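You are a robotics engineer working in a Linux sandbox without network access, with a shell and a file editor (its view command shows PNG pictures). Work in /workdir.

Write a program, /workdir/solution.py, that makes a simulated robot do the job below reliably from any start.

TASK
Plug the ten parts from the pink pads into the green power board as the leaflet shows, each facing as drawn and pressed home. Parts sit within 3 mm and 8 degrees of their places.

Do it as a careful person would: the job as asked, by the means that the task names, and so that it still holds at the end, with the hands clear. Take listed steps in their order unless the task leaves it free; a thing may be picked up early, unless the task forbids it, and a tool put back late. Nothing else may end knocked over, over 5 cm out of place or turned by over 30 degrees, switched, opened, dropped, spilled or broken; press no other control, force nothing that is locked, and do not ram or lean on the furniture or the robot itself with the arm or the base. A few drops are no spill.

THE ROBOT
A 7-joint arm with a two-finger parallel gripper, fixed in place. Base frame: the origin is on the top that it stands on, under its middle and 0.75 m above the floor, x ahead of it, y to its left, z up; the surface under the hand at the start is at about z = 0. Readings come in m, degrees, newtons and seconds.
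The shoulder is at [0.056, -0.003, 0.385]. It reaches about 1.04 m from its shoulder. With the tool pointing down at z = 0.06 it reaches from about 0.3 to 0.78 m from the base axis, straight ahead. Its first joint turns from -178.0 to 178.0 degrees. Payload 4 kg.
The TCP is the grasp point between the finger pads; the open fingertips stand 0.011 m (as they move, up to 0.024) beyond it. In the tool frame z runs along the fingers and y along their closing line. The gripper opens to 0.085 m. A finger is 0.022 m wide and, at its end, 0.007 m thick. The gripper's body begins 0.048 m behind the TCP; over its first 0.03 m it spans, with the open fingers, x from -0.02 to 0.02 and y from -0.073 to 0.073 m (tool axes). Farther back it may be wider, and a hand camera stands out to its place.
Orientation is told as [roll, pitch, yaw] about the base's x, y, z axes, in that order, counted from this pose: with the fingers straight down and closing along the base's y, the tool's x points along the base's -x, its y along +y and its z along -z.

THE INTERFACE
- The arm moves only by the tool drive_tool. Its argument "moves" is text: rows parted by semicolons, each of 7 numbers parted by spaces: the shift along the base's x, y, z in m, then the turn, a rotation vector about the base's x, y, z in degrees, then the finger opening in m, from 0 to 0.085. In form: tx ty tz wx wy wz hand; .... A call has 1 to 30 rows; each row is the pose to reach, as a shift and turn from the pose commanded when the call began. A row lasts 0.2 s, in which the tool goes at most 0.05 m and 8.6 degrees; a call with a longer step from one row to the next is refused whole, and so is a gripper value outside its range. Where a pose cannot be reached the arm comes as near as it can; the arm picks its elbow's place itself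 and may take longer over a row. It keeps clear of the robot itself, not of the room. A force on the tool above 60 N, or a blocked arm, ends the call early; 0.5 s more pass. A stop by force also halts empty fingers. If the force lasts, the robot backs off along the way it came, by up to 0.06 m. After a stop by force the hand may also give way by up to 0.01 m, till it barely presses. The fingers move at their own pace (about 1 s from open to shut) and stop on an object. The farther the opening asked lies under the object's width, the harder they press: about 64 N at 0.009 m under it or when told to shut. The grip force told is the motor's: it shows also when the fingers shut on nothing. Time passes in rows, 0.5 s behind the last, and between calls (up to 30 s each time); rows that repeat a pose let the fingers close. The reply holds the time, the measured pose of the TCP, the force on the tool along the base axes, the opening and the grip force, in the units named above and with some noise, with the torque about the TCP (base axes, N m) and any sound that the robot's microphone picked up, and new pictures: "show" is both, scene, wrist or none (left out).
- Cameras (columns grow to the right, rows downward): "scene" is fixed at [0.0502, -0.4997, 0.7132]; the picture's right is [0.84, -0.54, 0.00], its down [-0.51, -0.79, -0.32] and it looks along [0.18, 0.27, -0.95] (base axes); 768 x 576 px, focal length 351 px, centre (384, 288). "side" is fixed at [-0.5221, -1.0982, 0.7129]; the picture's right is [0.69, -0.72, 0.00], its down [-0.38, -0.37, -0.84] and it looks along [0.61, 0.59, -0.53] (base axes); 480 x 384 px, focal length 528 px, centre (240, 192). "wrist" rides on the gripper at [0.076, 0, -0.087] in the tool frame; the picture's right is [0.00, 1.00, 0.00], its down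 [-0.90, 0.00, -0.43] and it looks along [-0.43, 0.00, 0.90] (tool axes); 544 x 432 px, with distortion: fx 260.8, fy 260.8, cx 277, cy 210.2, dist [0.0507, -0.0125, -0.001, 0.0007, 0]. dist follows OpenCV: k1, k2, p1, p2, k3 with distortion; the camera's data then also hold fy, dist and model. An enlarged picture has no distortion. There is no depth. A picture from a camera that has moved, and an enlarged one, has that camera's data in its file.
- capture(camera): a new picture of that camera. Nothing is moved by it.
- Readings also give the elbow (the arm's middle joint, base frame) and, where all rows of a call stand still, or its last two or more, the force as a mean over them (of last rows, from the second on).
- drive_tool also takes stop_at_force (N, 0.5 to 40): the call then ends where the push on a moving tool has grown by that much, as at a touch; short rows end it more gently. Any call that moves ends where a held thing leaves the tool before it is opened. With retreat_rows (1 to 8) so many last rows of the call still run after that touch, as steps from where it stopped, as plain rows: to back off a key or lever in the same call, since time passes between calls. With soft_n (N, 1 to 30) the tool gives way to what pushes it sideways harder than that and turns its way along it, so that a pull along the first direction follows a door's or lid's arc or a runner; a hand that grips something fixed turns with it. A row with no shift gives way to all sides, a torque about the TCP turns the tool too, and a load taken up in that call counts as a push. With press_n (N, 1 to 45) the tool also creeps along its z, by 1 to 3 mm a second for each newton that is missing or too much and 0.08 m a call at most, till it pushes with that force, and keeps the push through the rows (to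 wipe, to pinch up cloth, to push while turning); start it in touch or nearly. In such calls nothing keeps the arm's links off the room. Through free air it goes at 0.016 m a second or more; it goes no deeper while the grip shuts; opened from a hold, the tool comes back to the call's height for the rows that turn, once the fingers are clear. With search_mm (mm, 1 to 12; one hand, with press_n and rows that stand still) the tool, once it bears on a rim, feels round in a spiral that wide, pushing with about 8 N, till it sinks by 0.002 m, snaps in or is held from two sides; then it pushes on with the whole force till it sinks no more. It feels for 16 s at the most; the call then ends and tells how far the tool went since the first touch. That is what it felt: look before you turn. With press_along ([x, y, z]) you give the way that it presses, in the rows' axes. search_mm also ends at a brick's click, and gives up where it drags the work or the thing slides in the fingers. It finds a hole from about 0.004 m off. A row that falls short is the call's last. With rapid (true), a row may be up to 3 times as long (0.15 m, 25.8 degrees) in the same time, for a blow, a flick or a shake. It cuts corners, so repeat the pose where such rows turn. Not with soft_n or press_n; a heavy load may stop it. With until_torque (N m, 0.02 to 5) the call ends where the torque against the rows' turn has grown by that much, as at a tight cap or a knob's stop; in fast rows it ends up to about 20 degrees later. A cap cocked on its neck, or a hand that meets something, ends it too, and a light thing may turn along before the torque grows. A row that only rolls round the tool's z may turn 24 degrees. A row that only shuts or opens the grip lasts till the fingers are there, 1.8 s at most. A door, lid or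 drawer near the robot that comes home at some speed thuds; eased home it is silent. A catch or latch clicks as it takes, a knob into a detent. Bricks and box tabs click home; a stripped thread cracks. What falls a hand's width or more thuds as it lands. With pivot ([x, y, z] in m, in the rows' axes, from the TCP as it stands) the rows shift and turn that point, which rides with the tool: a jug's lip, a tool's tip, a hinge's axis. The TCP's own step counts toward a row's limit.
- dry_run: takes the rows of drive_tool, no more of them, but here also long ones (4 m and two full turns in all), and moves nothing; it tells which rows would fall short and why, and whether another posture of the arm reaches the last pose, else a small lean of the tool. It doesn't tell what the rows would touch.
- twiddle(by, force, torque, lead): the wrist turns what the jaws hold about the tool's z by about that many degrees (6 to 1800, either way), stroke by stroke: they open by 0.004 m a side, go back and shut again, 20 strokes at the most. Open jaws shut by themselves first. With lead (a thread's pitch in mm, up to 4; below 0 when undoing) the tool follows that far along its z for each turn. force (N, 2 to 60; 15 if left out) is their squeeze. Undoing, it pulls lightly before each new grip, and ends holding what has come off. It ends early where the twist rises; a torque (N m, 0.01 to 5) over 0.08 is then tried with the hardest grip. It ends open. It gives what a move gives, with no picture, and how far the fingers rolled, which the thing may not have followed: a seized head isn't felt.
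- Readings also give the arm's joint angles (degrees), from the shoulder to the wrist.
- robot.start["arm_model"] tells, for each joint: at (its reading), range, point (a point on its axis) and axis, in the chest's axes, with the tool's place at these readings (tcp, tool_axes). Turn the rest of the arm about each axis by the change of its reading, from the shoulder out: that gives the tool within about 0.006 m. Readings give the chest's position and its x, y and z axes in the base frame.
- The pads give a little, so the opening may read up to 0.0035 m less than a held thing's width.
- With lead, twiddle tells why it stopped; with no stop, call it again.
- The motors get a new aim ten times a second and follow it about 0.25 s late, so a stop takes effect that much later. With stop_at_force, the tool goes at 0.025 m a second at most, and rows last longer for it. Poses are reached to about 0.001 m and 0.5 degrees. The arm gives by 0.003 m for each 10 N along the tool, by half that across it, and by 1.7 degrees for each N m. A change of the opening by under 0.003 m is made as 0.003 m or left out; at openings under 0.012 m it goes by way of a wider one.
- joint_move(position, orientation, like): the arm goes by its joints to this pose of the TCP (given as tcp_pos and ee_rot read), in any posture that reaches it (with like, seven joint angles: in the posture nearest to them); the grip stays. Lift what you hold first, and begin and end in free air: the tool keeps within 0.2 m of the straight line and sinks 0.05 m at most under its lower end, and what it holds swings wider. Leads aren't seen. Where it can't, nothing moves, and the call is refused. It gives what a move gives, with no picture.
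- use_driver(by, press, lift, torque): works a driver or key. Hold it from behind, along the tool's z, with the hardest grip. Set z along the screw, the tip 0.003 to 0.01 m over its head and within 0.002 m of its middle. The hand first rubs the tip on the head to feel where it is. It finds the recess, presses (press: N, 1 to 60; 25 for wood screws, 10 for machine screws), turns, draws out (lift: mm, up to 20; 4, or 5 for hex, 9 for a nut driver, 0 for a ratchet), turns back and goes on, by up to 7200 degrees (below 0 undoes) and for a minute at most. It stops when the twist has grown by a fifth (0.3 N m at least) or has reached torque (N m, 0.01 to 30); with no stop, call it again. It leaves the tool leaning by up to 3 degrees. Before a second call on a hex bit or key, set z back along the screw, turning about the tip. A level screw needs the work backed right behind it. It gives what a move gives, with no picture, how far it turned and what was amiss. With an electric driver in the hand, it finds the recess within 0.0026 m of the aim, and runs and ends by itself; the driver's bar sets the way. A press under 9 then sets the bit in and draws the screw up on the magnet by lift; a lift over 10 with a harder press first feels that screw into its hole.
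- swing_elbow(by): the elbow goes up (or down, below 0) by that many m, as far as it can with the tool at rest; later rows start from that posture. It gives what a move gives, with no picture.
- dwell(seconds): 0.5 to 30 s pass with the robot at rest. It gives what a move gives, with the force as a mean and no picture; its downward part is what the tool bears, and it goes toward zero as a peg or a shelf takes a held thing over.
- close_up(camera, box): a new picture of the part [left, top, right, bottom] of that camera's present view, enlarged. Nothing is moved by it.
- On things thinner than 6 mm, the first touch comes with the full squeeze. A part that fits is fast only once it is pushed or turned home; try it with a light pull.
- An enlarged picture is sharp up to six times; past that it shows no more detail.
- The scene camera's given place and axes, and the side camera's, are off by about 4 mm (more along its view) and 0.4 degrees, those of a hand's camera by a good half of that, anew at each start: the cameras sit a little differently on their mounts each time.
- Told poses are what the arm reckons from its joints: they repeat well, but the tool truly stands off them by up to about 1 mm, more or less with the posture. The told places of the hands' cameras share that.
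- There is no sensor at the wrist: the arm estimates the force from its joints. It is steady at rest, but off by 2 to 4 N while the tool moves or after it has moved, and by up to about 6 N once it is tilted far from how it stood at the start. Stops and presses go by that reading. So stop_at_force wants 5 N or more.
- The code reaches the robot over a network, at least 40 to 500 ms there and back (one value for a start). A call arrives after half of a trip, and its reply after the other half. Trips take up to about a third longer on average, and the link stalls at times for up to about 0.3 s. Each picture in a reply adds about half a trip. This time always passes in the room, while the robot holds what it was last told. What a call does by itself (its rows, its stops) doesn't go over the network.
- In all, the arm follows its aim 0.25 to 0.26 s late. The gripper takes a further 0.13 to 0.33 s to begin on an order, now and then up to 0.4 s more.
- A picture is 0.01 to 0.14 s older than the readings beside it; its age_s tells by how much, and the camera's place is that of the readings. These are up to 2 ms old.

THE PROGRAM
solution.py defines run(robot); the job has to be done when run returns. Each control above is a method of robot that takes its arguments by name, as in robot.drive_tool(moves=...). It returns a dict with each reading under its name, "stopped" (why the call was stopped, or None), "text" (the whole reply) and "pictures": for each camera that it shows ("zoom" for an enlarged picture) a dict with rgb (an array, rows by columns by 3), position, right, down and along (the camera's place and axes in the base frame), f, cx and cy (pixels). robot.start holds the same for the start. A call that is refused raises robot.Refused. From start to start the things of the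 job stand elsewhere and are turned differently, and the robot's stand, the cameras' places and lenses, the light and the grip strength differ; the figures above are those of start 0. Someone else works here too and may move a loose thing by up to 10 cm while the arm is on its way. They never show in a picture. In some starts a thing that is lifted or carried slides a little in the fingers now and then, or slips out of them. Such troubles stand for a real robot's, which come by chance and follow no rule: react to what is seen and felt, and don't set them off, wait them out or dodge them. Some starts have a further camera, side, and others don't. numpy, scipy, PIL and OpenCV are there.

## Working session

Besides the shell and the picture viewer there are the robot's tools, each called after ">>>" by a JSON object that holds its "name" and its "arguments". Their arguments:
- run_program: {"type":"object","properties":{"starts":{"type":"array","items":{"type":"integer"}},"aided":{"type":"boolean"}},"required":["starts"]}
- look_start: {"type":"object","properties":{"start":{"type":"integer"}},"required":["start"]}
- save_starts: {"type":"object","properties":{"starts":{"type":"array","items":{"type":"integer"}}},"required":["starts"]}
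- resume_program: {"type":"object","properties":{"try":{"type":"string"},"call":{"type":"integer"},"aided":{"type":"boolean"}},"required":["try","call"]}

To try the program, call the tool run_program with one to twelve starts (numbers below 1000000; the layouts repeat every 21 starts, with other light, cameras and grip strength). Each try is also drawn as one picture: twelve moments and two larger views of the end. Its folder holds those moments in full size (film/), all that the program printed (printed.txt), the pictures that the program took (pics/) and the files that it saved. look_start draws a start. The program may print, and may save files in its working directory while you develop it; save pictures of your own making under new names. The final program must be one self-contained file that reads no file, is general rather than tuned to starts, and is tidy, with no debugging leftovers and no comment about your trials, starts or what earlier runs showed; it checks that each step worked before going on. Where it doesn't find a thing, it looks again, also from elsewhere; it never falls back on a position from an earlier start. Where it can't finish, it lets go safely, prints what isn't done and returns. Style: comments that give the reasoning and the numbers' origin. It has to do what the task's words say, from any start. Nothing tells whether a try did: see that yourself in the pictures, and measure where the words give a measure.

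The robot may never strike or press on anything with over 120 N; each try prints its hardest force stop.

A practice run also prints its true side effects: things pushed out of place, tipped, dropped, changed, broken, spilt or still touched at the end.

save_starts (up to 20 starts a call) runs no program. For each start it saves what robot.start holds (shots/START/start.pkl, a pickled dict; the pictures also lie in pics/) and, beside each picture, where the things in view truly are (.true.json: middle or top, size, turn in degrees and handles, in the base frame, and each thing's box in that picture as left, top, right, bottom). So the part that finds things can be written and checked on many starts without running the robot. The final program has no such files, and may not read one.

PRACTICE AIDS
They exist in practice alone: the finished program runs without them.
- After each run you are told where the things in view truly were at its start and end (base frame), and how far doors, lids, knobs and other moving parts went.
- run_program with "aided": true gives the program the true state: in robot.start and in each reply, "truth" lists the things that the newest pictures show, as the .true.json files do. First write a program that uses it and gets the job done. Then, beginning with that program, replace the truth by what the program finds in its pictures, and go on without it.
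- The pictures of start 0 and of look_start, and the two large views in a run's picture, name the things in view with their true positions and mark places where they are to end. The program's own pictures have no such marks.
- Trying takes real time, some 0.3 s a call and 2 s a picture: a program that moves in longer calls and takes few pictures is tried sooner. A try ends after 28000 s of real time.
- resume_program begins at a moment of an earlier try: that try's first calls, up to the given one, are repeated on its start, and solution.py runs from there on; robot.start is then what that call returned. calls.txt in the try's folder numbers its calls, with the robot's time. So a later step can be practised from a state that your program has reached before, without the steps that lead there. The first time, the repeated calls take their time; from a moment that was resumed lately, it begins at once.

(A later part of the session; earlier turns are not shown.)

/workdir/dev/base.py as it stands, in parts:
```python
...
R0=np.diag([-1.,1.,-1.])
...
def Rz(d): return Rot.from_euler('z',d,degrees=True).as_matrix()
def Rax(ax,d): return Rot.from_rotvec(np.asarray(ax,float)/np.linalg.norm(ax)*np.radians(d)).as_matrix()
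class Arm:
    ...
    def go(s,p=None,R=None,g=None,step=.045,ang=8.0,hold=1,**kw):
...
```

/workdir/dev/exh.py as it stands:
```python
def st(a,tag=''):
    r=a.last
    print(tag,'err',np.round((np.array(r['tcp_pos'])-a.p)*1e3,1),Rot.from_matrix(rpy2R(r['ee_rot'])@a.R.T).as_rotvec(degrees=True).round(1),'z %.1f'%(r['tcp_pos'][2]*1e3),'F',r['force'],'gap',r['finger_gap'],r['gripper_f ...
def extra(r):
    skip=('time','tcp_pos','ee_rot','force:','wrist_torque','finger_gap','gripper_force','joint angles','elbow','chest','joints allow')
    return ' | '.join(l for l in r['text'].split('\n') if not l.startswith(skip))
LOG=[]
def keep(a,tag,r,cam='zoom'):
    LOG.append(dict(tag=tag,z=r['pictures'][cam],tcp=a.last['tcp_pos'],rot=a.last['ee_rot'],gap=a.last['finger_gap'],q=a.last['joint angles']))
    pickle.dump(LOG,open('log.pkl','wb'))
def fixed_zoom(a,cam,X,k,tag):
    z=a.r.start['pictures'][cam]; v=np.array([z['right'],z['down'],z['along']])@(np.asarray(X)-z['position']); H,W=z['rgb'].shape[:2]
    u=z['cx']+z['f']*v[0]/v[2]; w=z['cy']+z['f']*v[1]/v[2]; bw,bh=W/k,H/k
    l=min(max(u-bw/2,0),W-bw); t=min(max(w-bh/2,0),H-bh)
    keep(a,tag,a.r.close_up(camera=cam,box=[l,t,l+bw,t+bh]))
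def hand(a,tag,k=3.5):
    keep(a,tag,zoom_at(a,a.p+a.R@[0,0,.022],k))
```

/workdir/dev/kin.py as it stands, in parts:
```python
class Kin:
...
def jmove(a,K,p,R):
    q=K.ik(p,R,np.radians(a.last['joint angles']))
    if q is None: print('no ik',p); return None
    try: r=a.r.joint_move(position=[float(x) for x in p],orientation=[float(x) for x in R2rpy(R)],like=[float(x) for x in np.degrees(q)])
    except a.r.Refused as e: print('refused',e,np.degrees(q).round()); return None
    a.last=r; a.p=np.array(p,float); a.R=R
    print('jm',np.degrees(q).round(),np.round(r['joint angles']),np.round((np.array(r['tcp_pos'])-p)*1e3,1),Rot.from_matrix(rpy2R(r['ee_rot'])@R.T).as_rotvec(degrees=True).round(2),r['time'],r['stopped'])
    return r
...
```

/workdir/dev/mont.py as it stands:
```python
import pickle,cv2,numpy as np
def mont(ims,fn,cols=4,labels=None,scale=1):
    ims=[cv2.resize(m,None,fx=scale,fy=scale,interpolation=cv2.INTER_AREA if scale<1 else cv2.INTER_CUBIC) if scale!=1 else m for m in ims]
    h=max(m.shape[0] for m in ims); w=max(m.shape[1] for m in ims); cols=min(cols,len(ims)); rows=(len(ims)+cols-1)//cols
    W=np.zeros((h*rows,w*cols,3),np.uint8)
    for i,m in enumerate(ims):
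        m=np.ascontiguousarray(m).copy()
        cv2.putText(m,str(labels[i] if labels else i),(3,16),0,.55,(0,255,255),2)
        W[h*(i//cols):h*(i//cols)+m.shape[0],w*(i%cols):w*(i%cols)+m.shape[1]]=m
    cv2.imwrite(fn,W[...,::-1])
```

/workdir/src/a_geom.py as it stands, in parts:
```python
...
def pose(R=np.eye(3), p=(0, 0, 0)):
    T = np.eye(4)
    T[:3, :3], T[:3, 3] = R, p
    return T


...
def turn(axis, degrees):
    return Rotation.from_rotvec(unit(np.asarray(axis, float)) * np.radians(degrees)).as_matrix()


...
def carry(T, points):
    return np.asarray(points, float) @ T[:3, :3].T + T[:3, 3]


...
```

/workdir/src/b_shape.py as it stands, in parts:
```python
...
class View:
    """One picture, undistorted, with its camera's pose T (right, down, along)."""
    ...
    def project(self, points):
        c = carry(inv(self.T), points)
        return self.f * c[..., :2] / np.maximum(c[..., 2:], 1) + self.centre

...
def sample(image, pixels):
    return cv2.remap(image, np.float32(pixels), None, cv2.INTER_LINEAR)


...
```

View /workdir/pics/m1.png

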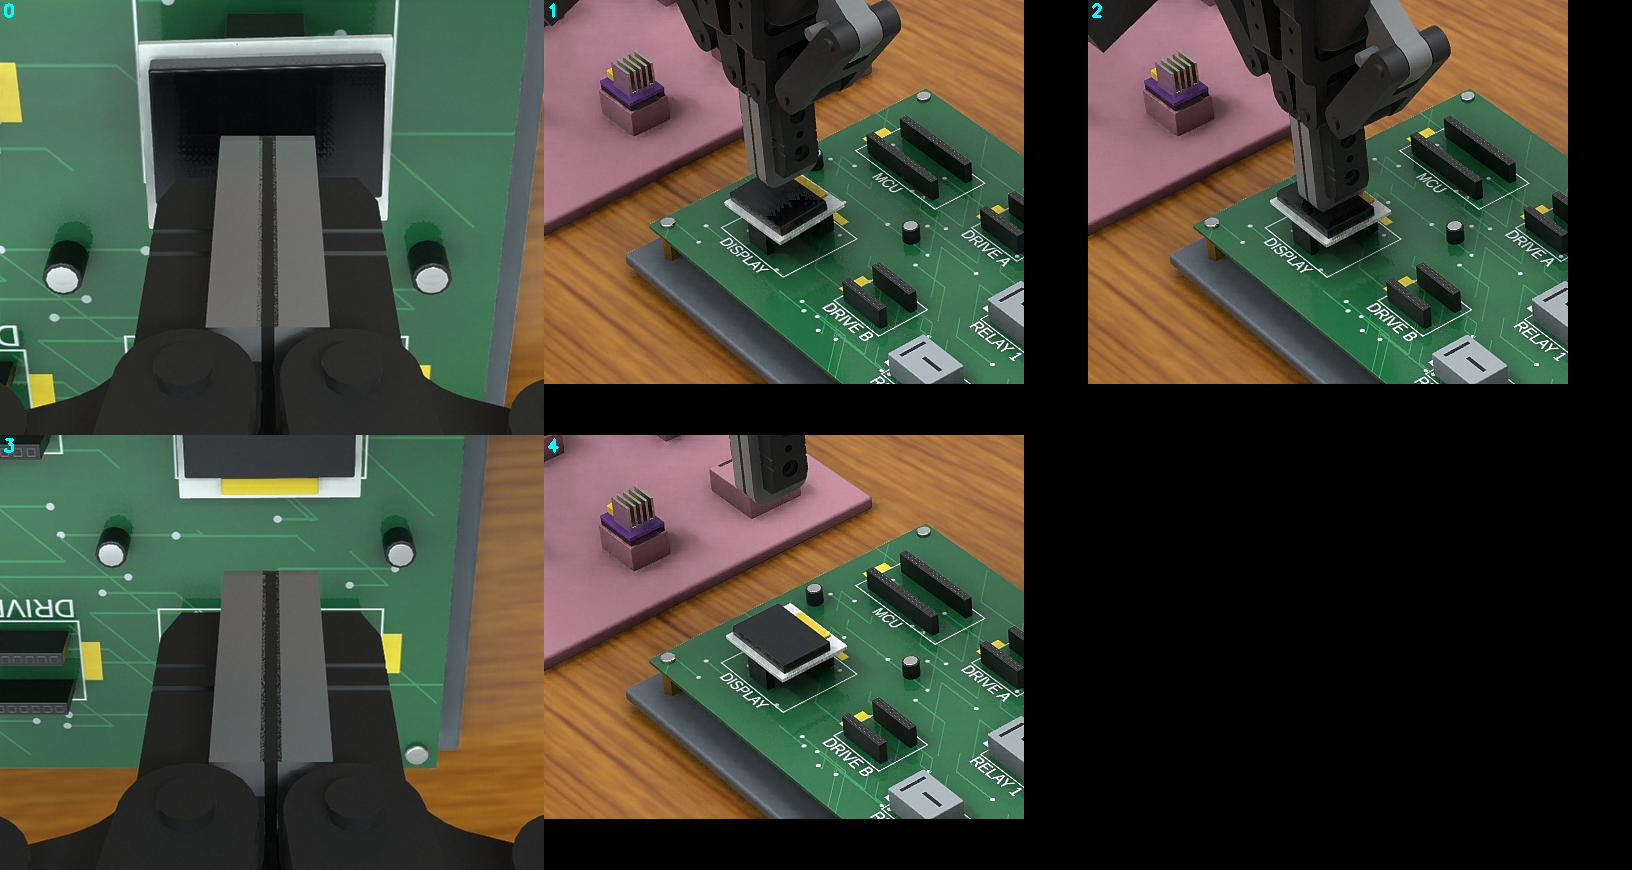

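```bash
cd /workdir; cat > dev/ex5.py <<'E'
def run(robot):
    a=Arm(robot); a.g=.029
    a.go(g=0.02,hold=0); st(a,'shut')
    p0=a.p.copy(); p0[2]=.067
    for d in [(0,4),(0,3),(0,2),(0,1.3),(0,-3),(0,-2),(0,-1.3),(3,0),(2,0),(1.3,0),(-3,0),(-2,0),(-1.3,0),(0,0)]:
        a.go(p0+[d[0]/1e3,d[1]/1e3,0],hold=2); p=np.array(a.last['tcp_pos']); o=[]
        for z in (.063,.061,.059):
            a.go([a.p[0],a.p[1],z],hold=2); r=a.last; o.append('%s %s'%(np.round((np.array(r['tcp_pos'])-p0*[1,1,0])*1e3,1),np.round(r['force']).astype(int)))
            if 'heard' in r['text']: o.append(extra(r))
        print(d,*o,r['finger_gap'])
        a.go([a.p[0],a.p[1],.069],hold=1)
    hand(a,'end',4)
E
cat dev/base.py dev/kin.py dev/exh.py dev/ex5.py > solution.py
```

```text
(no output)
```

>>> {"name": "resume_program", "arguments": {"try": "006_start0", "call": 58}}

```text
start 0: the program ran to its end; ended at 142 s after 72 calls; force stops 0; side effects: pb display is still touched; picture: runs/009_start0/film.png
truly, at the start (base frame, m): power board middle [0.026, -0.425, 0.016], turned -94.0 degrees; controller module middle [0.083, -0.174, 0.018], turned -93.0 degrees; display module middle [0.075, -0.248, 0.018], turned -3.0 degrees; driver module middle [0.029, -0.162, 0.022], turned -3.0 degrees; driver module middle [0.019, -0.245, 0.022], turned -93.0 degrees; radio module middle [-0.028, -0.201, 0.03], turned -93.0 degrees; relay middle [0.04, -0.597, 0.025], turned -4.0 degrees; relay middle [0.091, -0.685, 0.025], turned -4.0 degrees; red blade fuse middle [0.037, -0.681, 0.02], turned -94.0 degrees; blue blade fuse middle [0.125, -0.659, 0.008], turned 47.0 degrees; terminal plug middle [0.027, -0.63, 0.013], turned -9.0 degrees; fume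 extractor switch middle [0.52, -0.495, 0.149], turned to -10.0 degrees (shut -10.0, open 10.0); brass wool middle [0.33, -0.39, 0.022], slid to -0.0 (shut 0.0, open 0.012); soldering iron middle [0.404, -0.31, 0.036], turned 0.0 degrees; brass tip cleaner middle [0.33, -0.39, 0.015], turned -90.0 degrees; extractor rotor middle [0.513, -0.45, 0.074], turned to 0.0 degrees (shut 0.0, open 360.0)
truly, at the end (base frame, m): power board middle [0.025, -0.425, 0.016], turned -93.0 degrees; controller module middle [0.083, -0.174, 0.018], turned -93.0 degrees; display module middle [0.003, -0.36, 0.044], turned -94.0 degrees; driver module middle [0.029, -0.162, 0.022], turned -3.0 degrees; driver module middle [0.019, -0.245, 0.022], turned -93.0 degrees; radio module middle [-0.028, -0.201, 0.03], turned -93.0 degrees; relay middle [0.04, -0.597, 0.025], turned -4.0 degrees; relay middle [0.091, -0.685, 0.025], turned -4.0 degrees; red blade fuse middle [0.037, -0.681, 0.02], turned -94.0 degrees; blue blade fuse middle [0.125, -0.659, 0.008], turned 47.0 degrees; terminal plug middle [0.027, -0.63, 0.013], turned -9.0 degrees; module pad middle [0.029, -0.204, 0.011], turned -93.0 degrees; pin header offcut middle [0.176, -0.361, 0.001], turned -110.0 degrees; solder reel middle [0.215, -0.325, 0.011], turned -90.0 degrees; lamp circuit board middle [0.225, -0.42, 0.011], turned -99.0 degrees; relay pad middle [0.044, -0.64, 0.009], turned -94.0 degrees
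truly, parts that move: fume extractor switch turns from -10 (shut) to 10 (open) degrees: -10 at the start, -10 to -10 on the way, -10 at the end; brass wool slides from 0 (shut) to 12 (open) mm: -0 at the start, -0 to -0 on the way, -0 at the end; extractor rotor turns from 0 (shut) to 360 (open) degrees: 0 at the start, 0 to 0 on the way, 0 at the end
shut err [ 0.  -0.1  0.1] [ 0.   0.  -0.4] z 66.0 F [0.0, 0.5, 0.5] gap 0.0339 60.8 t 57.6  mean force: [-0.24, 0.64, 0.34]
(0, 4) [ 0.1  4.1 63.4] [-2 -1 -1] [ 0.3  3.7 62.6] [0 0 3] [ 0.3  3.7 62.6] [0 1 8] 0.0339
(0, 3) [-0.1  2.6 63.5] [0 0 0] [ 0.   2.  62.5] [1 0 1] [ 0.   2.1 62.5] [0 1 6] 0.0339
(0, 2) [ 0.6  1.6 63.4] [0 1 1] [ 0.6  1.5 62.6] [1 1 4] [ 0.6  1.5 62.6] [1 2 9] 0.0339
(0, 1.3) [ 0.   1.  63.1] [0 2 0] [-0.1  0.7 62.6] [2 2 4] [-0.1  0.6 62.6] [2 3 9] 0.0339
(0, -3) [ 0.3 -3.5 63.4] [1 2 0] [ 0.2 -3.6 62.6] [0 1 3] [ 0.2 -3.6 62.6] [0 2 7] 0.0339
(0, -2) [ 0.3 -2.2 63.2] [-1  2  0] [ 0.5 -1.9 61.1] [2 0 1] [ 0.4 -2.  59.7] [0 0 0] 0.0312
(0, -1.3) [ 0.6 -1.9 63.3] [ 1  3 -1] [ 0.4 -1.7 61.1] [ 0  0 -1] [ 0.8 -1.9 59.8] [0 2 0] 0.0312
(3, 0) [ 3.1 -0.3 63.7] [2 2 0] [ 3.1 -0.5 61.6] [1 2 0] [ 3.  -0.5 59.4] [ 0  2 -2] 0.0312
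(2, 0) [ 1.9 -0.3 63.9] [-2  1  0] [ 2.1 -0.1 61.8] [1 2 2] [ 1.7 -0.6 59.4] [0 1 0] 0.0312
(1.3, 0) [ 1.6 -0.1 63.6] [0 1 1] [ 1.7 -0.4 61.5] [-1  0 -1] [ 1.6 -0.3 59.4] [-1  0  1] 0.0312
(-3, 0) [-2.6 -0.7 64.6] [0 0 3] [-2.2 -1.  63.8] [1 0 7] [-2.2 -1.1 63.5] [ 2  2 10] 0.0312
(-2, 0) [-2.3 -0.7 64.8] [-3  1  2] [-2.1 -0.7 63.9] [-2  2  8] [-2.1 -0.7 63.5] [-2  2 10] 0.0312
(-1.3, 0) [-0.3 -0.1 63.6] [2 0 0] [-0.1 -0.4 62. ] [5 0 3] [ 0.1 -0.2 59.8] [2 2 3] 0.0312
(0, 0) [ 0.2 -0.5 62.9] [1 2 0] [ 0.3 -0.3 62. ] [0 1 0] [ 0.1 -0.5 59.7] [1 0 2] 0.0312
```

```bash
cd /workdir
python - <<'E'
exec(open('dev/lib.py').read())
ims=[];lab=[]
for s in (0,1,2,3,7,16,18,20,22):
    st=pickle.load(open(f'shots/{s}/start.pkl','rb'))
    if 'side' in st['pictures']: ims.append(st['pictures']['side']['rgb']); lab.append(s)
print(lab,[s for s in range(40) if os.path.exists(f'shots/{s}/pics/000_side.png')])
ims=[];lab=[]
for s in [s for s in range(40) if os.path.exists(f'shots/{s}/pics/000_side.png')][:12]:
    st=pickle.load(open(f'shots/{s}/start.pkl','rb')); ims.append(st['pictures']['side']['rgb']); lab.append(s)
mont(ims,'pics/m1.png',4,lab,.9)
E
```

```text
[0, 1, 2, 3, 7, 16, 18, 20, 22] [0, 1, 2, 3, 4, 5, 6, 7, 8, 9, 10, 11, 12, 13, 14, 15, 16, 17, 18, 19, 20, 21, 22, 23, 24, 25, 26, 27, 28, 29, 30, 31, 32, 33, 34, 35, 36, 37, 38, 39]
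```

View /workdir/pics/m1.png

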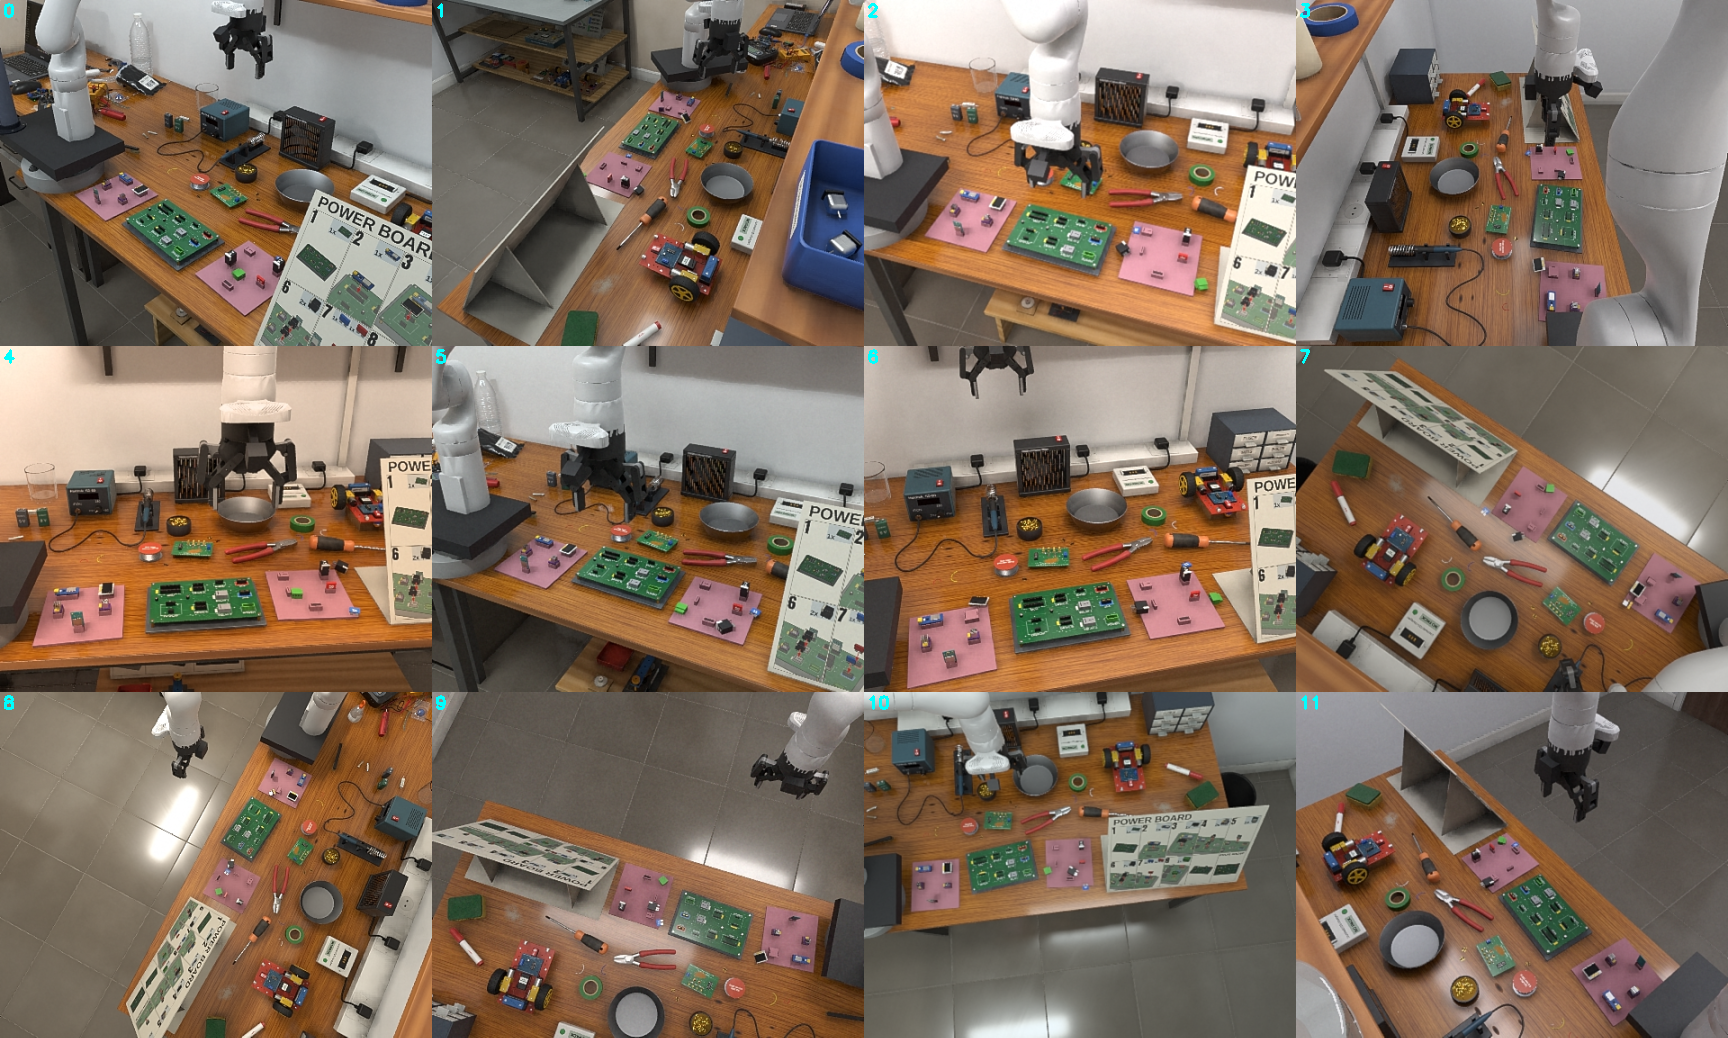

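```bash
cd /workdir; cat > dev/t3.py <<'E'
exec(open('dev/lib.py').read())
def truth(s):
    seen={}
    for c in ['scene','wrist','side']:
        t=json.load(open(f'shots/{s}/pics/000_{c}.true.json'))
        for x in t['things']:
            if 'size' in x: seen[(x['name'],tuple(x['centre']))]=x
    return list(seen.values())
if __name__=='__main__':
  ims=[]
  for s in range(21):
    st=pickle.load(open(f'shots/{s}/start.pkl','rb')); v=View(st['pictures']['scene'])
    R=turn(EZ,45 if s in(1,7) else 0)
    X,Y=np.meshgrid(np.arange(-130,260,2.),np.arange(100,-950,-2.)); P=np.dstack([X,Y,0*X])@R.T
    im=sample(v.rgb,v.project(P))
    P[...,2]=100; im2=sample(v.rgb,v.project(P)); im[:120]=im2[:120]
    for x in range(-100,260,100): im[:,(x+130)//2]=im[:,(x+130)//2]//2+np.uint8([0,127,127])
    for y in range(0,-950,-100): im[(100-y)//2]=im[(100-y)//2]//2+np.uint8([0,127,127])
    ims.append(im)
  mont(ims,'pics/m1.png',11,None,.85)
E
python dev/t3.py; python - <<'E'
exec(open('/workdir/dev/t3.py').read().split('if __name__')[0].replace("dev/lib","/workdir/dev/lib"))
import collections
os.chdir('/workdir')
c=collections.Counter()
for s in range(40):
    for x in truth(s):
        c[x['name']]+=1
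        if 'leaf' in x['name'] or 'pad' in x['name'] or 'stand' in x['name']: print(s,x['name'],x['centre'],x['size'],x['yaw'])
print(c)
E
```

```text
2 relay pad [0.057, -0.646, 0.009] [0.15, 0.16, 0.017] -91.0
2 module pad [0.044, -0.217, 0.011] [0.15, 0.16, 0.023] -92.0
4 relay pad [0.044, -0.642, 0.009] [0.15, 0.16, 0.017] -91.0
4 module pad [0.014, -0.208, 0.011] [0.15, 0.16, 0.023] -86.0
5 relay pad [0.053, -0.626, 0.009] [0.15, 0.16, 0.017] -90.0
5 module pad [0.045, -0.205, 0.011] [0.15, 0.16, 0.023] -93.0
8 module pad [0.063, -0.202, 0.011] [0.15, 0.16, 0.023] -91.0
11 relay pad [0.045, -0.645, 0.009] [0.15, 0.16, 0.017] -90.0
11 module pad [0.037, -0.205, 0.011] [0.15, 0.16, 0.023] -97.0
12 relay pad [0.056, -0.646, 0.009] [0.15, 0.16, 0.017] -89.0
12 module pad [0.027, -0.209, 0.011] [0.15, 0.16, 0.023] -85.0
13 module pad [0.032, -0.221, 0.011] [0.15, 0.16, 0.023] -85.0
13 relay pad [0.045, -0.645, 0.009] [0.15, 0.16, 0.017] -90.0
16 relay pad [0.045, -0.645, 0.009] [0.15, 0.16, 0.017] -90.0
16 module pad [0.023, -0.238, 0.011] [0.15, 0.16, 0.023] -86.0
18 relay pad [0.064, -0.642, 0.009] [0.15, 0.16, 0.017] -92.0
18 module pad [0.047, -0.221, 0.011] [0.15, 0.16, 0.023] -92.0
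22 module pad [0.184, -0.12, 0.011] [0.15, 0.16, 0.023] -45.0
22 relay pad [0.488, -0.424, 0.009] [0.15, 0.16, 0.017] -45.0
24 relay pad [0.045, -0.645, 0.009] [0.15, 0.16, 0.017] -90.0
24 module pad [0.043, -0.212, 0.011] [0.15, 0.16, 0.023] -96.0
26 relay pad [0.053, -0.626, 0.009] [0.15, 0.16, 0.017] -90.0
26 module pad [0.045, -0.205, 0.011] [0.15, 0.16, 0.023] -93.0
27 relay pad [0.045, -0.645, 0.009] [0.15, 0.16, 0.017] -90.0
28 module pad [0.184, -0.12, 0.011] [0.15, 0.16, 0.023] -45.0
33 relay pad [0.056, -0.646, 0.009] [0.15, 0.16, 0.017] -89.0
33 module pad [0.027, -0.209, 0.011] [0.15, 0.16, 0.023] -85.0
35 soldering iron stand [0.42, -0.31, 0.025] [0.06, 0.17, 0.05] -90.0
37 module pad [0.023, -0.238, 0.011] [0.15, 0.16, 0.023] -86.0
37 relay pad [0.045, -0.645, 0.009] [0.15, 0.16, 0.017] -90.0
38 module pad [0.033, -0.207, 0.011] [0.15, 0.16, 0.023] -99.0
38 relay pad [0.045, -0.645, 0.009] [0.15, 0.16, 0.017] -90.0
Counter({'driver module': 80, 'relay': 80, 'power board': 40, 'controller module': 40, 'display module': 40, 'blue blade fuse': 40, 'terminal plug': 40, 'red blade fuse': 39, 'radio module': 38, 'lamp circuit board': 28, 'pin header offcut': 28, 'pliers': 20, 'solder reel': 20, 'module pad': 16, 'relay pad': 15, 'brass tip cleaner': 11, 'soldering iron': 9, 'fume extractor': 2, 'steel parts dish': 1, 'soldering iron stand': 1})
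```

View /workdir/pics/m1.png

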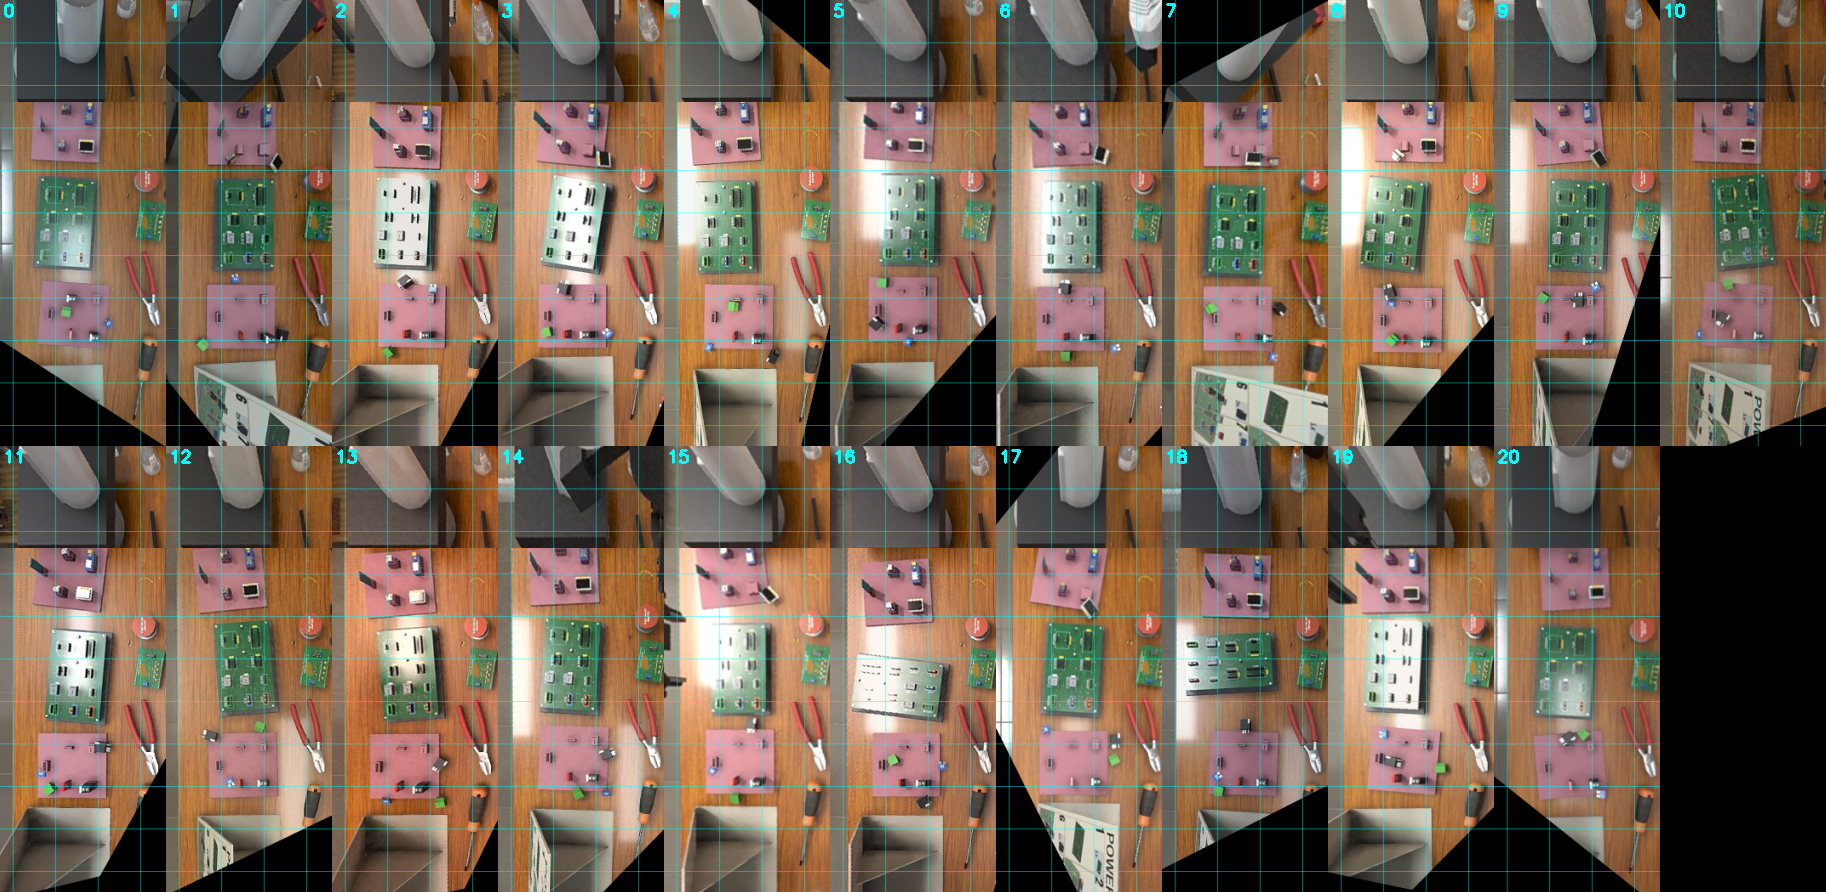

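```bash
cd /workdir; cat > dev/t4.py <<'E'
exec(open('dev/lib.py').read())
def wire(im,v,T,lo,hi,col=(0,255,255),k=1,o=(0,0)):
    C=np.array(list(itertools.product(*zip(lo,hi))),float); 
    for i in range(8):
        for b in (1,2,4):
            if not i&b:
                w=carry(T,C[i]+(C[i|b]-C[i])*np.linspace(0,1,12)[:,None]); w=w[carry(inv(v.T),w)[:,2]>20]
                if len(w)>1: cv2.polylines(im,[(((v.project(w)+.5)*k-o)*16).astype(np.int32)],False,col,1,cv2.LINE_AA,4)
if __name__=='__main__':
  ims=[]
  L,D,lean,H=400,190,20,290
  for s,cam,x,y,yaw in [(3,'side',-55,-745,-90),(1,'side',-60,-755,-90),(9,'side',-45,-745,-90),(10,'side',-70,-755,-90),(11,'side',-55,-755,-90),(2,'scene',-55,-760,-90)]:
    st=pickle.load(open(f'shots/{s}/start.pkl','rb')); v=View(st['pictures'][cam])
    T=pose(turn(EZ,45 if s in(1,7) else 0))@pose(turn(EZ,yaw),[x,y,0]); k=2
    im=cv2.resize(v.rgb,None,fx=k,fy=k,interpolation=cv2.INTER_CUBIC)
    wire(im,v,T,(0,0,0),(L,D,2),k=k); wire(im,v,T@pose(turn(EX,-lean)),(0,0,0),(L,2,H),k=k)
    c=(v.project(carry(T,[L/2,60,120]))*k).astype(int); c=np.clip(c,[300,260],np.array(im.shape[1::-1])-[300,260]); ims.append(im[c[1]-260:c[1]+260,c[0]-300:c[0]+300])
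  mont(ims,'pics/m1.png',3)
E
python dev/t4.py
```

```text
(no output)
```

View /workdir/pics/m1.png

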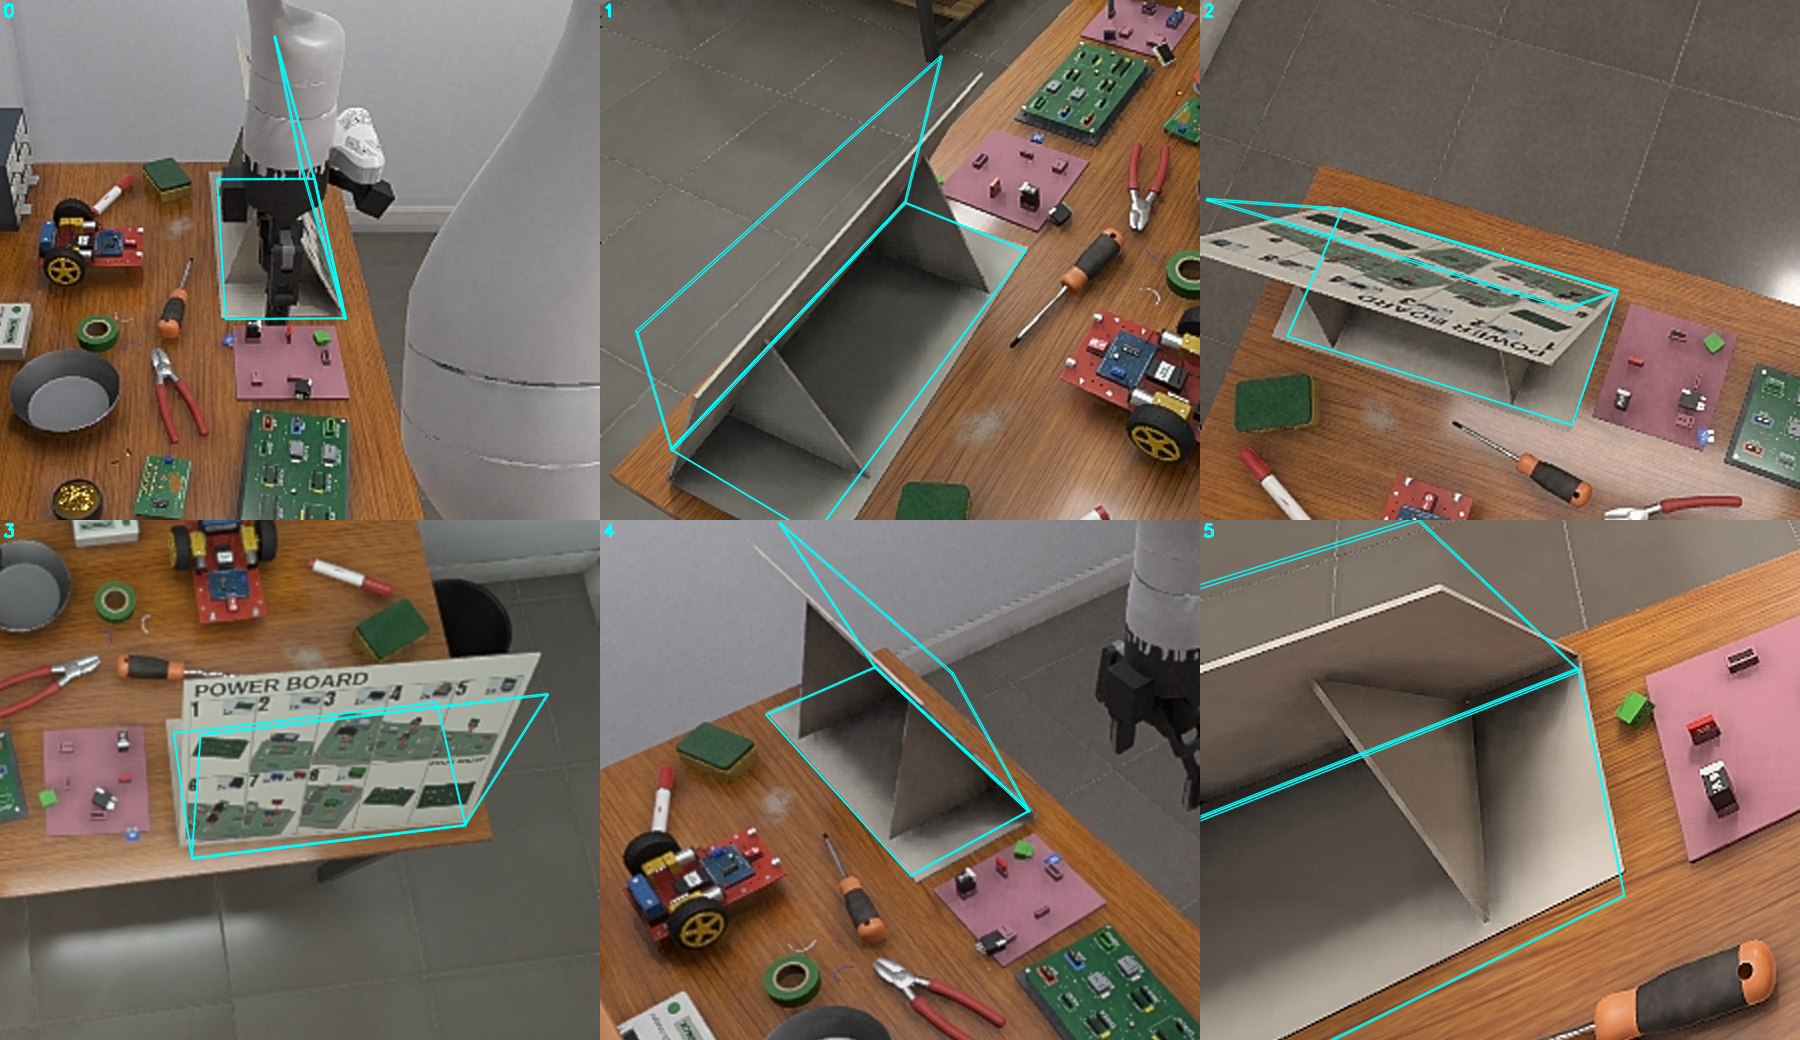

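```bash
cd /workdir; cat > dev/t5.py <<'E'
exec(open('dev/t4.py').read().split('if __name__')[0])
J=[(3,'side',-55,-745,dict(nf=(345,318),nb=(222,318),fb=(208,172),tn=(236,33))),
(1,'side',-60,-755,dict(nf=(905,203),nb=(1024,250),ff=(672,484),tn=(981,73),tf=(695,396))),
(9,'side',-45,-745,dict(nf=(1615,290),nb=(1572,422),fb=(1272,333),tn=(1551,363))),
(10,'side',-70,-755,dict(nf=(180,846),nb=(166,721),tn=(184,676),tf=(541,653),ff=(470,818))),
(11,'side',-55,-755,dict(nf=(1034,818),nb=(917,880),fb=(768,712),tf=(750,538))),
(2,'scene',-55,-760,dict(nf=(1580,655),nb=(1624,872),tn=(1442,587)))]
O=[]
for i,(s,cam,x,y,pts) in enumerate(J):
    st=pickle.load(open(f'shots/{s}/start.pkl','rb')); v=View(st['pictures'][cam]); W=pose(turn(EZ,45 if s in(1,7) else 0)); T=W@pose(turn(EZ,-90),[x,y,0])
    c=(v.project(carry(T,[200,60,120]))*2).astype(int); c=np.clip(c,[300,260],v.size*2-[300,260])
    O.append((v,W,{k:(np.array(p)-[600*(i%3),520*(i//3)]+c-[300,260])/2-.5 for k,p in pts.items()}))
def res(p):
    L,D,ty,tz=p[:4]; M=dict(nf=(0,0,3),nb=(0,D,3),ff=(L,0,3),fb=(L,D,3),tn=(0,ty,tz),tf=(L,ty,tz)); r=[]
    for i,(v,W,pts) in enumerate(O):
        x,y,a=p[4+3*i:7+3*i]; T=W@pose(turn(EZ,a),[x,y,0])
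        for k,q in pts.items(): r+=list(v.project(carry(T,M[k]))-q)
    return np.array(r)
o=least_squares(res,[400,190,150,270]+sum([[j[2],j[3],-90] for j in J],[]),loss='soft_l1'); print(o.x[:4],o.x[4:].reshape(-1,3),np.abs(o.fun).max(),o.fun.std())
L=pickle.load(open('runs/006_start0/log.pkl','rb'))
L8=pickle.load(open('runs/008_start0/log.pkl','rb'))
mont([L[i]['z']['rgb'] for i in (1,2,5,6)],'pics/m1.png',2)
E
python dev/t5.py
```

```text
[419.57 185.37 150.06 264.11] [[ -43.78 -749.1   -88.84]
 [ -58.07 -762.24  -86.65]
 [ -41.65 -746.77  -89.47]
 [ -47.31 -741.45  -92.27]
 [ -50.89 -736.47  -91.16]
 [ -63.44 -755.64  -89.92]] 68.28387404036462 9.690712605727034
```

View /workdir/pics/m1.png

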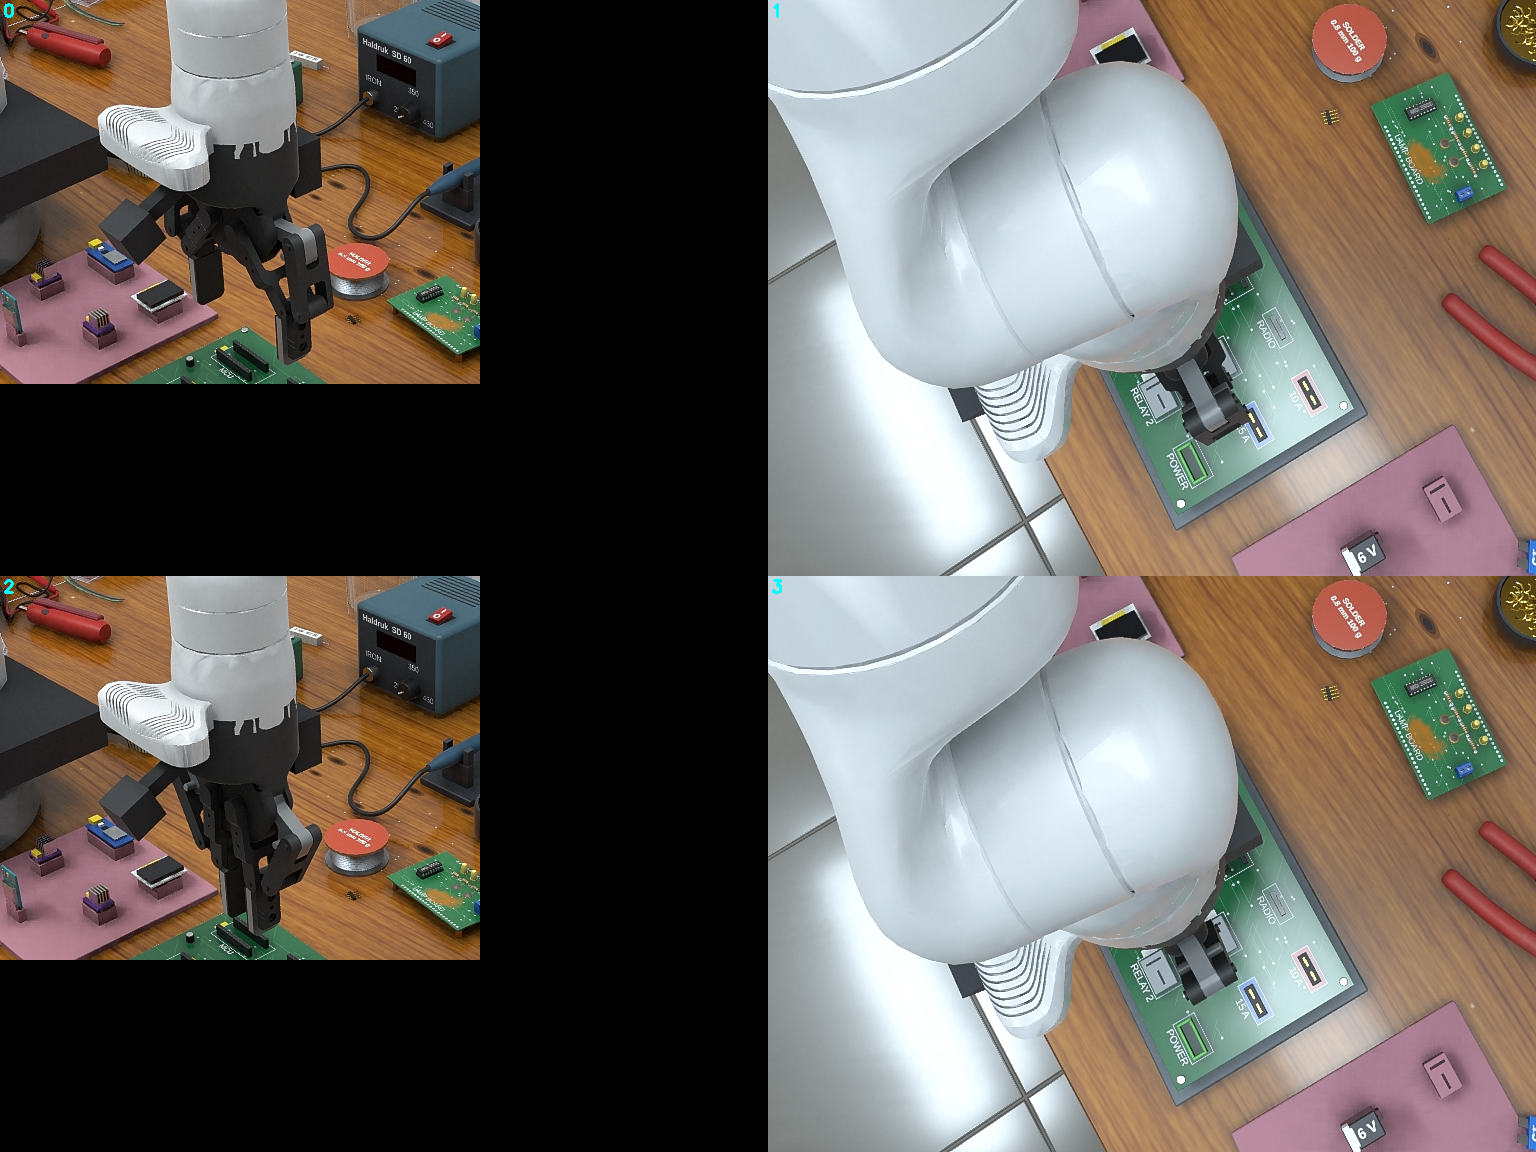

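```bash
cd /workdir; cat > dev/ex6.py <<'E'
def run(robot):
    a=Arm(robot); K=Kin(robot.start)
    c=np.array(robot.start['pictures']['side']['position'])
    p=np.array([.1,-.48,.42]); d=p+[0,0,.1]-c; az=np.degrees(np.arctan2(d[1],d[0]))
    for yaw in (az-90,az):
        R=Rz(yaw)@R0
        dd=d/np.linalg.norm(d); R=Rax(np.cross([0,0,1],dd),-np.degrees(np.arcsin(dd[2])))@R
        if jmove(a,K,p,R) is None: continue
        for g in (.085,.035,.008):
            a.go(g=g); fixed_zoom(a,'side',a.p-R[:,2]*.07,3.3,'g')
        fixed_zoom(a,'side',a.p-R[:,2]*.2,1.3,'g')
    fixed_zoom(a,'side',[0,0,.1],2.5,'plat'); fixed_zoom(a,'scene',[0,0,.1],2.5,'plat')
E
cat dev/base.py dev/kin.py dev/exh.py dev/ex6.py > solution.py
```

```text
(no output)
```

>>> {"name": "run_program", "arguments": {"starts": [0]}}

```text
start 0: the program ran to its end; ended at 19 s after 18 calls; force stops 0; side effects: none; picture: runs/010_start0/film.png
truly, at the start (base frame, m): power board middle [0.026, -0.425, 0.016], turned -94.0 degrees; controller module middle [0.083, -0.174, 0.018], turned -93.0 degrees; display module middle [0.075, -0.248, 0.018], turned -3.0 degrees; driver module middle [0.029, -0.162, 0.022], turned -3.0 degrees; driver module middle [0.019, -0.245, 0.022], turned -93.0 degrees; radio module middle [-0.028, -0.201, 0.03], turned -93.0 degrees; relay middle [0.04, -0.597, 0.025], turned -4.0 degrees; relay middle [0.091, -0.685, 0.025], turned -4.0 degrees; red blade fuse middle [0.037, -0.681, 0.02], turned -94.0 degrees; blue blade fuse middle [0.125, -0.659, 0.008], turned 47.0 degrees; terminal plug middle [0.027, -0.63, 0.013], turned -9.0 degrees; fume extractor switch middle [0.52, -0.495, 0.149], turned to -10.0 degrees (shut -10.0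, open 10.0); brass wool middle [0.33, -0.39, 0.022], slid to -0.0 (shut 0.0, open 0.012); soldering iron middle [0.404, -0.31, 0.036], turned 0.0 degrees; brass tip cleaner middle [0.33, -0.39, 0.015], turned -90.0 degrees; extractor rotor middle [0.513, -0.45, 0.074], turned to 0.0 degrees (shut 0.0, open 360.0)
truly, at the end (base frame, m): power board middle [0.026, -0.425, 0.016], turned -94.0 degrees; controller module middle [0.083, -0.174, 0.018], turned -93.0 degrees; display module middle [0.075, -0.248, 0.018], turned -3.0 degrees; driver module middle [0.029, -0.162, 0.022], turned -3.0 degrees; driver module middle [0.019, -0.245, 0.022], turned -93.0 degrees; radio module middle [-0.028, -0.201, 0.03], turned -93.0 degrees; relay middle [0.04, -0.597, 0.025], turned -4.0 degrees; relay middle [0.091, -0.685, 0.025], turned -4.0 degrees; red blade fuse middle [0.037, -0.681, 0.02], turned -94.0 degrees; blue blade fuse middle [0.125, -0.659, 0.008], turned 47.0 degrees; terminal plug middle [0.027, -0.63, 0.013], turned -9.0 degrees; lamp circuit board middle [0.225, -0.42, 0.011], turned -99.0 degrees; pliers middle [0.208, -0.583, 0.008], turned -73.0 degrees; relay pad middle [0.044, -0.64, 0.009], turned -94.0 degrees
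truly, parts that move: fume extractor switch turns from -10 (shut) to 10 (open) degrees: -10 at the start, -10 to -10 on the way, -10 at the end; brass wool slides from 0 (shut) to 12 (open) mm: -0 at the start, -0 to -0 on the way, -0 at the end; extractor rotor turns from 0 (shut) to 360 (open) degrees: 0 at the start, 0 to 0 on the way, 0 at the end
jm [ -70.   18.   12.   83.    6.   72. -145.] [ -68.   18.   16.   83.    5.   71. -144.] [-0.4 -0.1 -0.3] [ 0.   -0.29 -0.12] 2.0 None
jm [-79.  19.   0.  83.  11.  72. -59.] [-77.  18.   3.  83.  10.  72. -58.] [0.  0.2 0.1] [ 0.21 -0.08  0.06] 12.4 None
```

```bash
cd /workdir; cat > dev/t6.py <<'E'
exec(open('dev/t4.py').read().split('if __name__')[0])
L=pickle.load(open('runs/010_start0/log.pkl','rb'))
def tool(l): return pose(Rotation.from_euler('xyz',l['rot'],degrees=True).as_matrix()@np.diag([-1.,1,-1]),np.array(l['tcp'])*1e3)
ims=[]
for i in (0,1,2,4,6):
    l=L[i]; v=View(l['z']); T=tool(l)
    A,Z=np.meshgrid(np.arange(-110,110,.5),np.arange(-190,40,.5)); ax=0 if abs(T[:3,1]@v.T[:3,2])>.7 else 1
    P=np.zeros(A.shape+(3,)); P[...,ax]=A; P[...,2]=Z
    im=sample(v.rgb,v.project(carry(T,P))); im=(255*(im/255)**.6).astype(np.uint8)
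    for a in range(-100,110,20): im[:,(a+110)*2]=im[:,(a+110)*2]//2+np.uint8([0,127,127] if a else [127,0,0])
    for z in range(-180,40,20): im[(z+190)*2]=im[(z+190)*2]//2+np.uint8([0,127,127] if z else [127,0,0])
    ims.append(im); print(ax,l['gap'])
for i in (3,):
    l=L[i]; v=View(l['z']); T=tool(l); ims.append(v.rgb)
for i,lo,hi in ((8,(-330,-135,58),(115,135,103)),(9,(-330,-135,58),(115,135,103))):
    v=View(L[i]['z']); im=v.rgb.copy(); wire(im,v,np.eye(4),lo,hi); ims.append(im[:460,100:580] if i==9 else im)
mont(ims,'pics/m1.png',4)
E
python dev/t6.py
```

```text
0 0.0852
0 0.0351
0 0.0087
1 0.0852
1 0.0084
```

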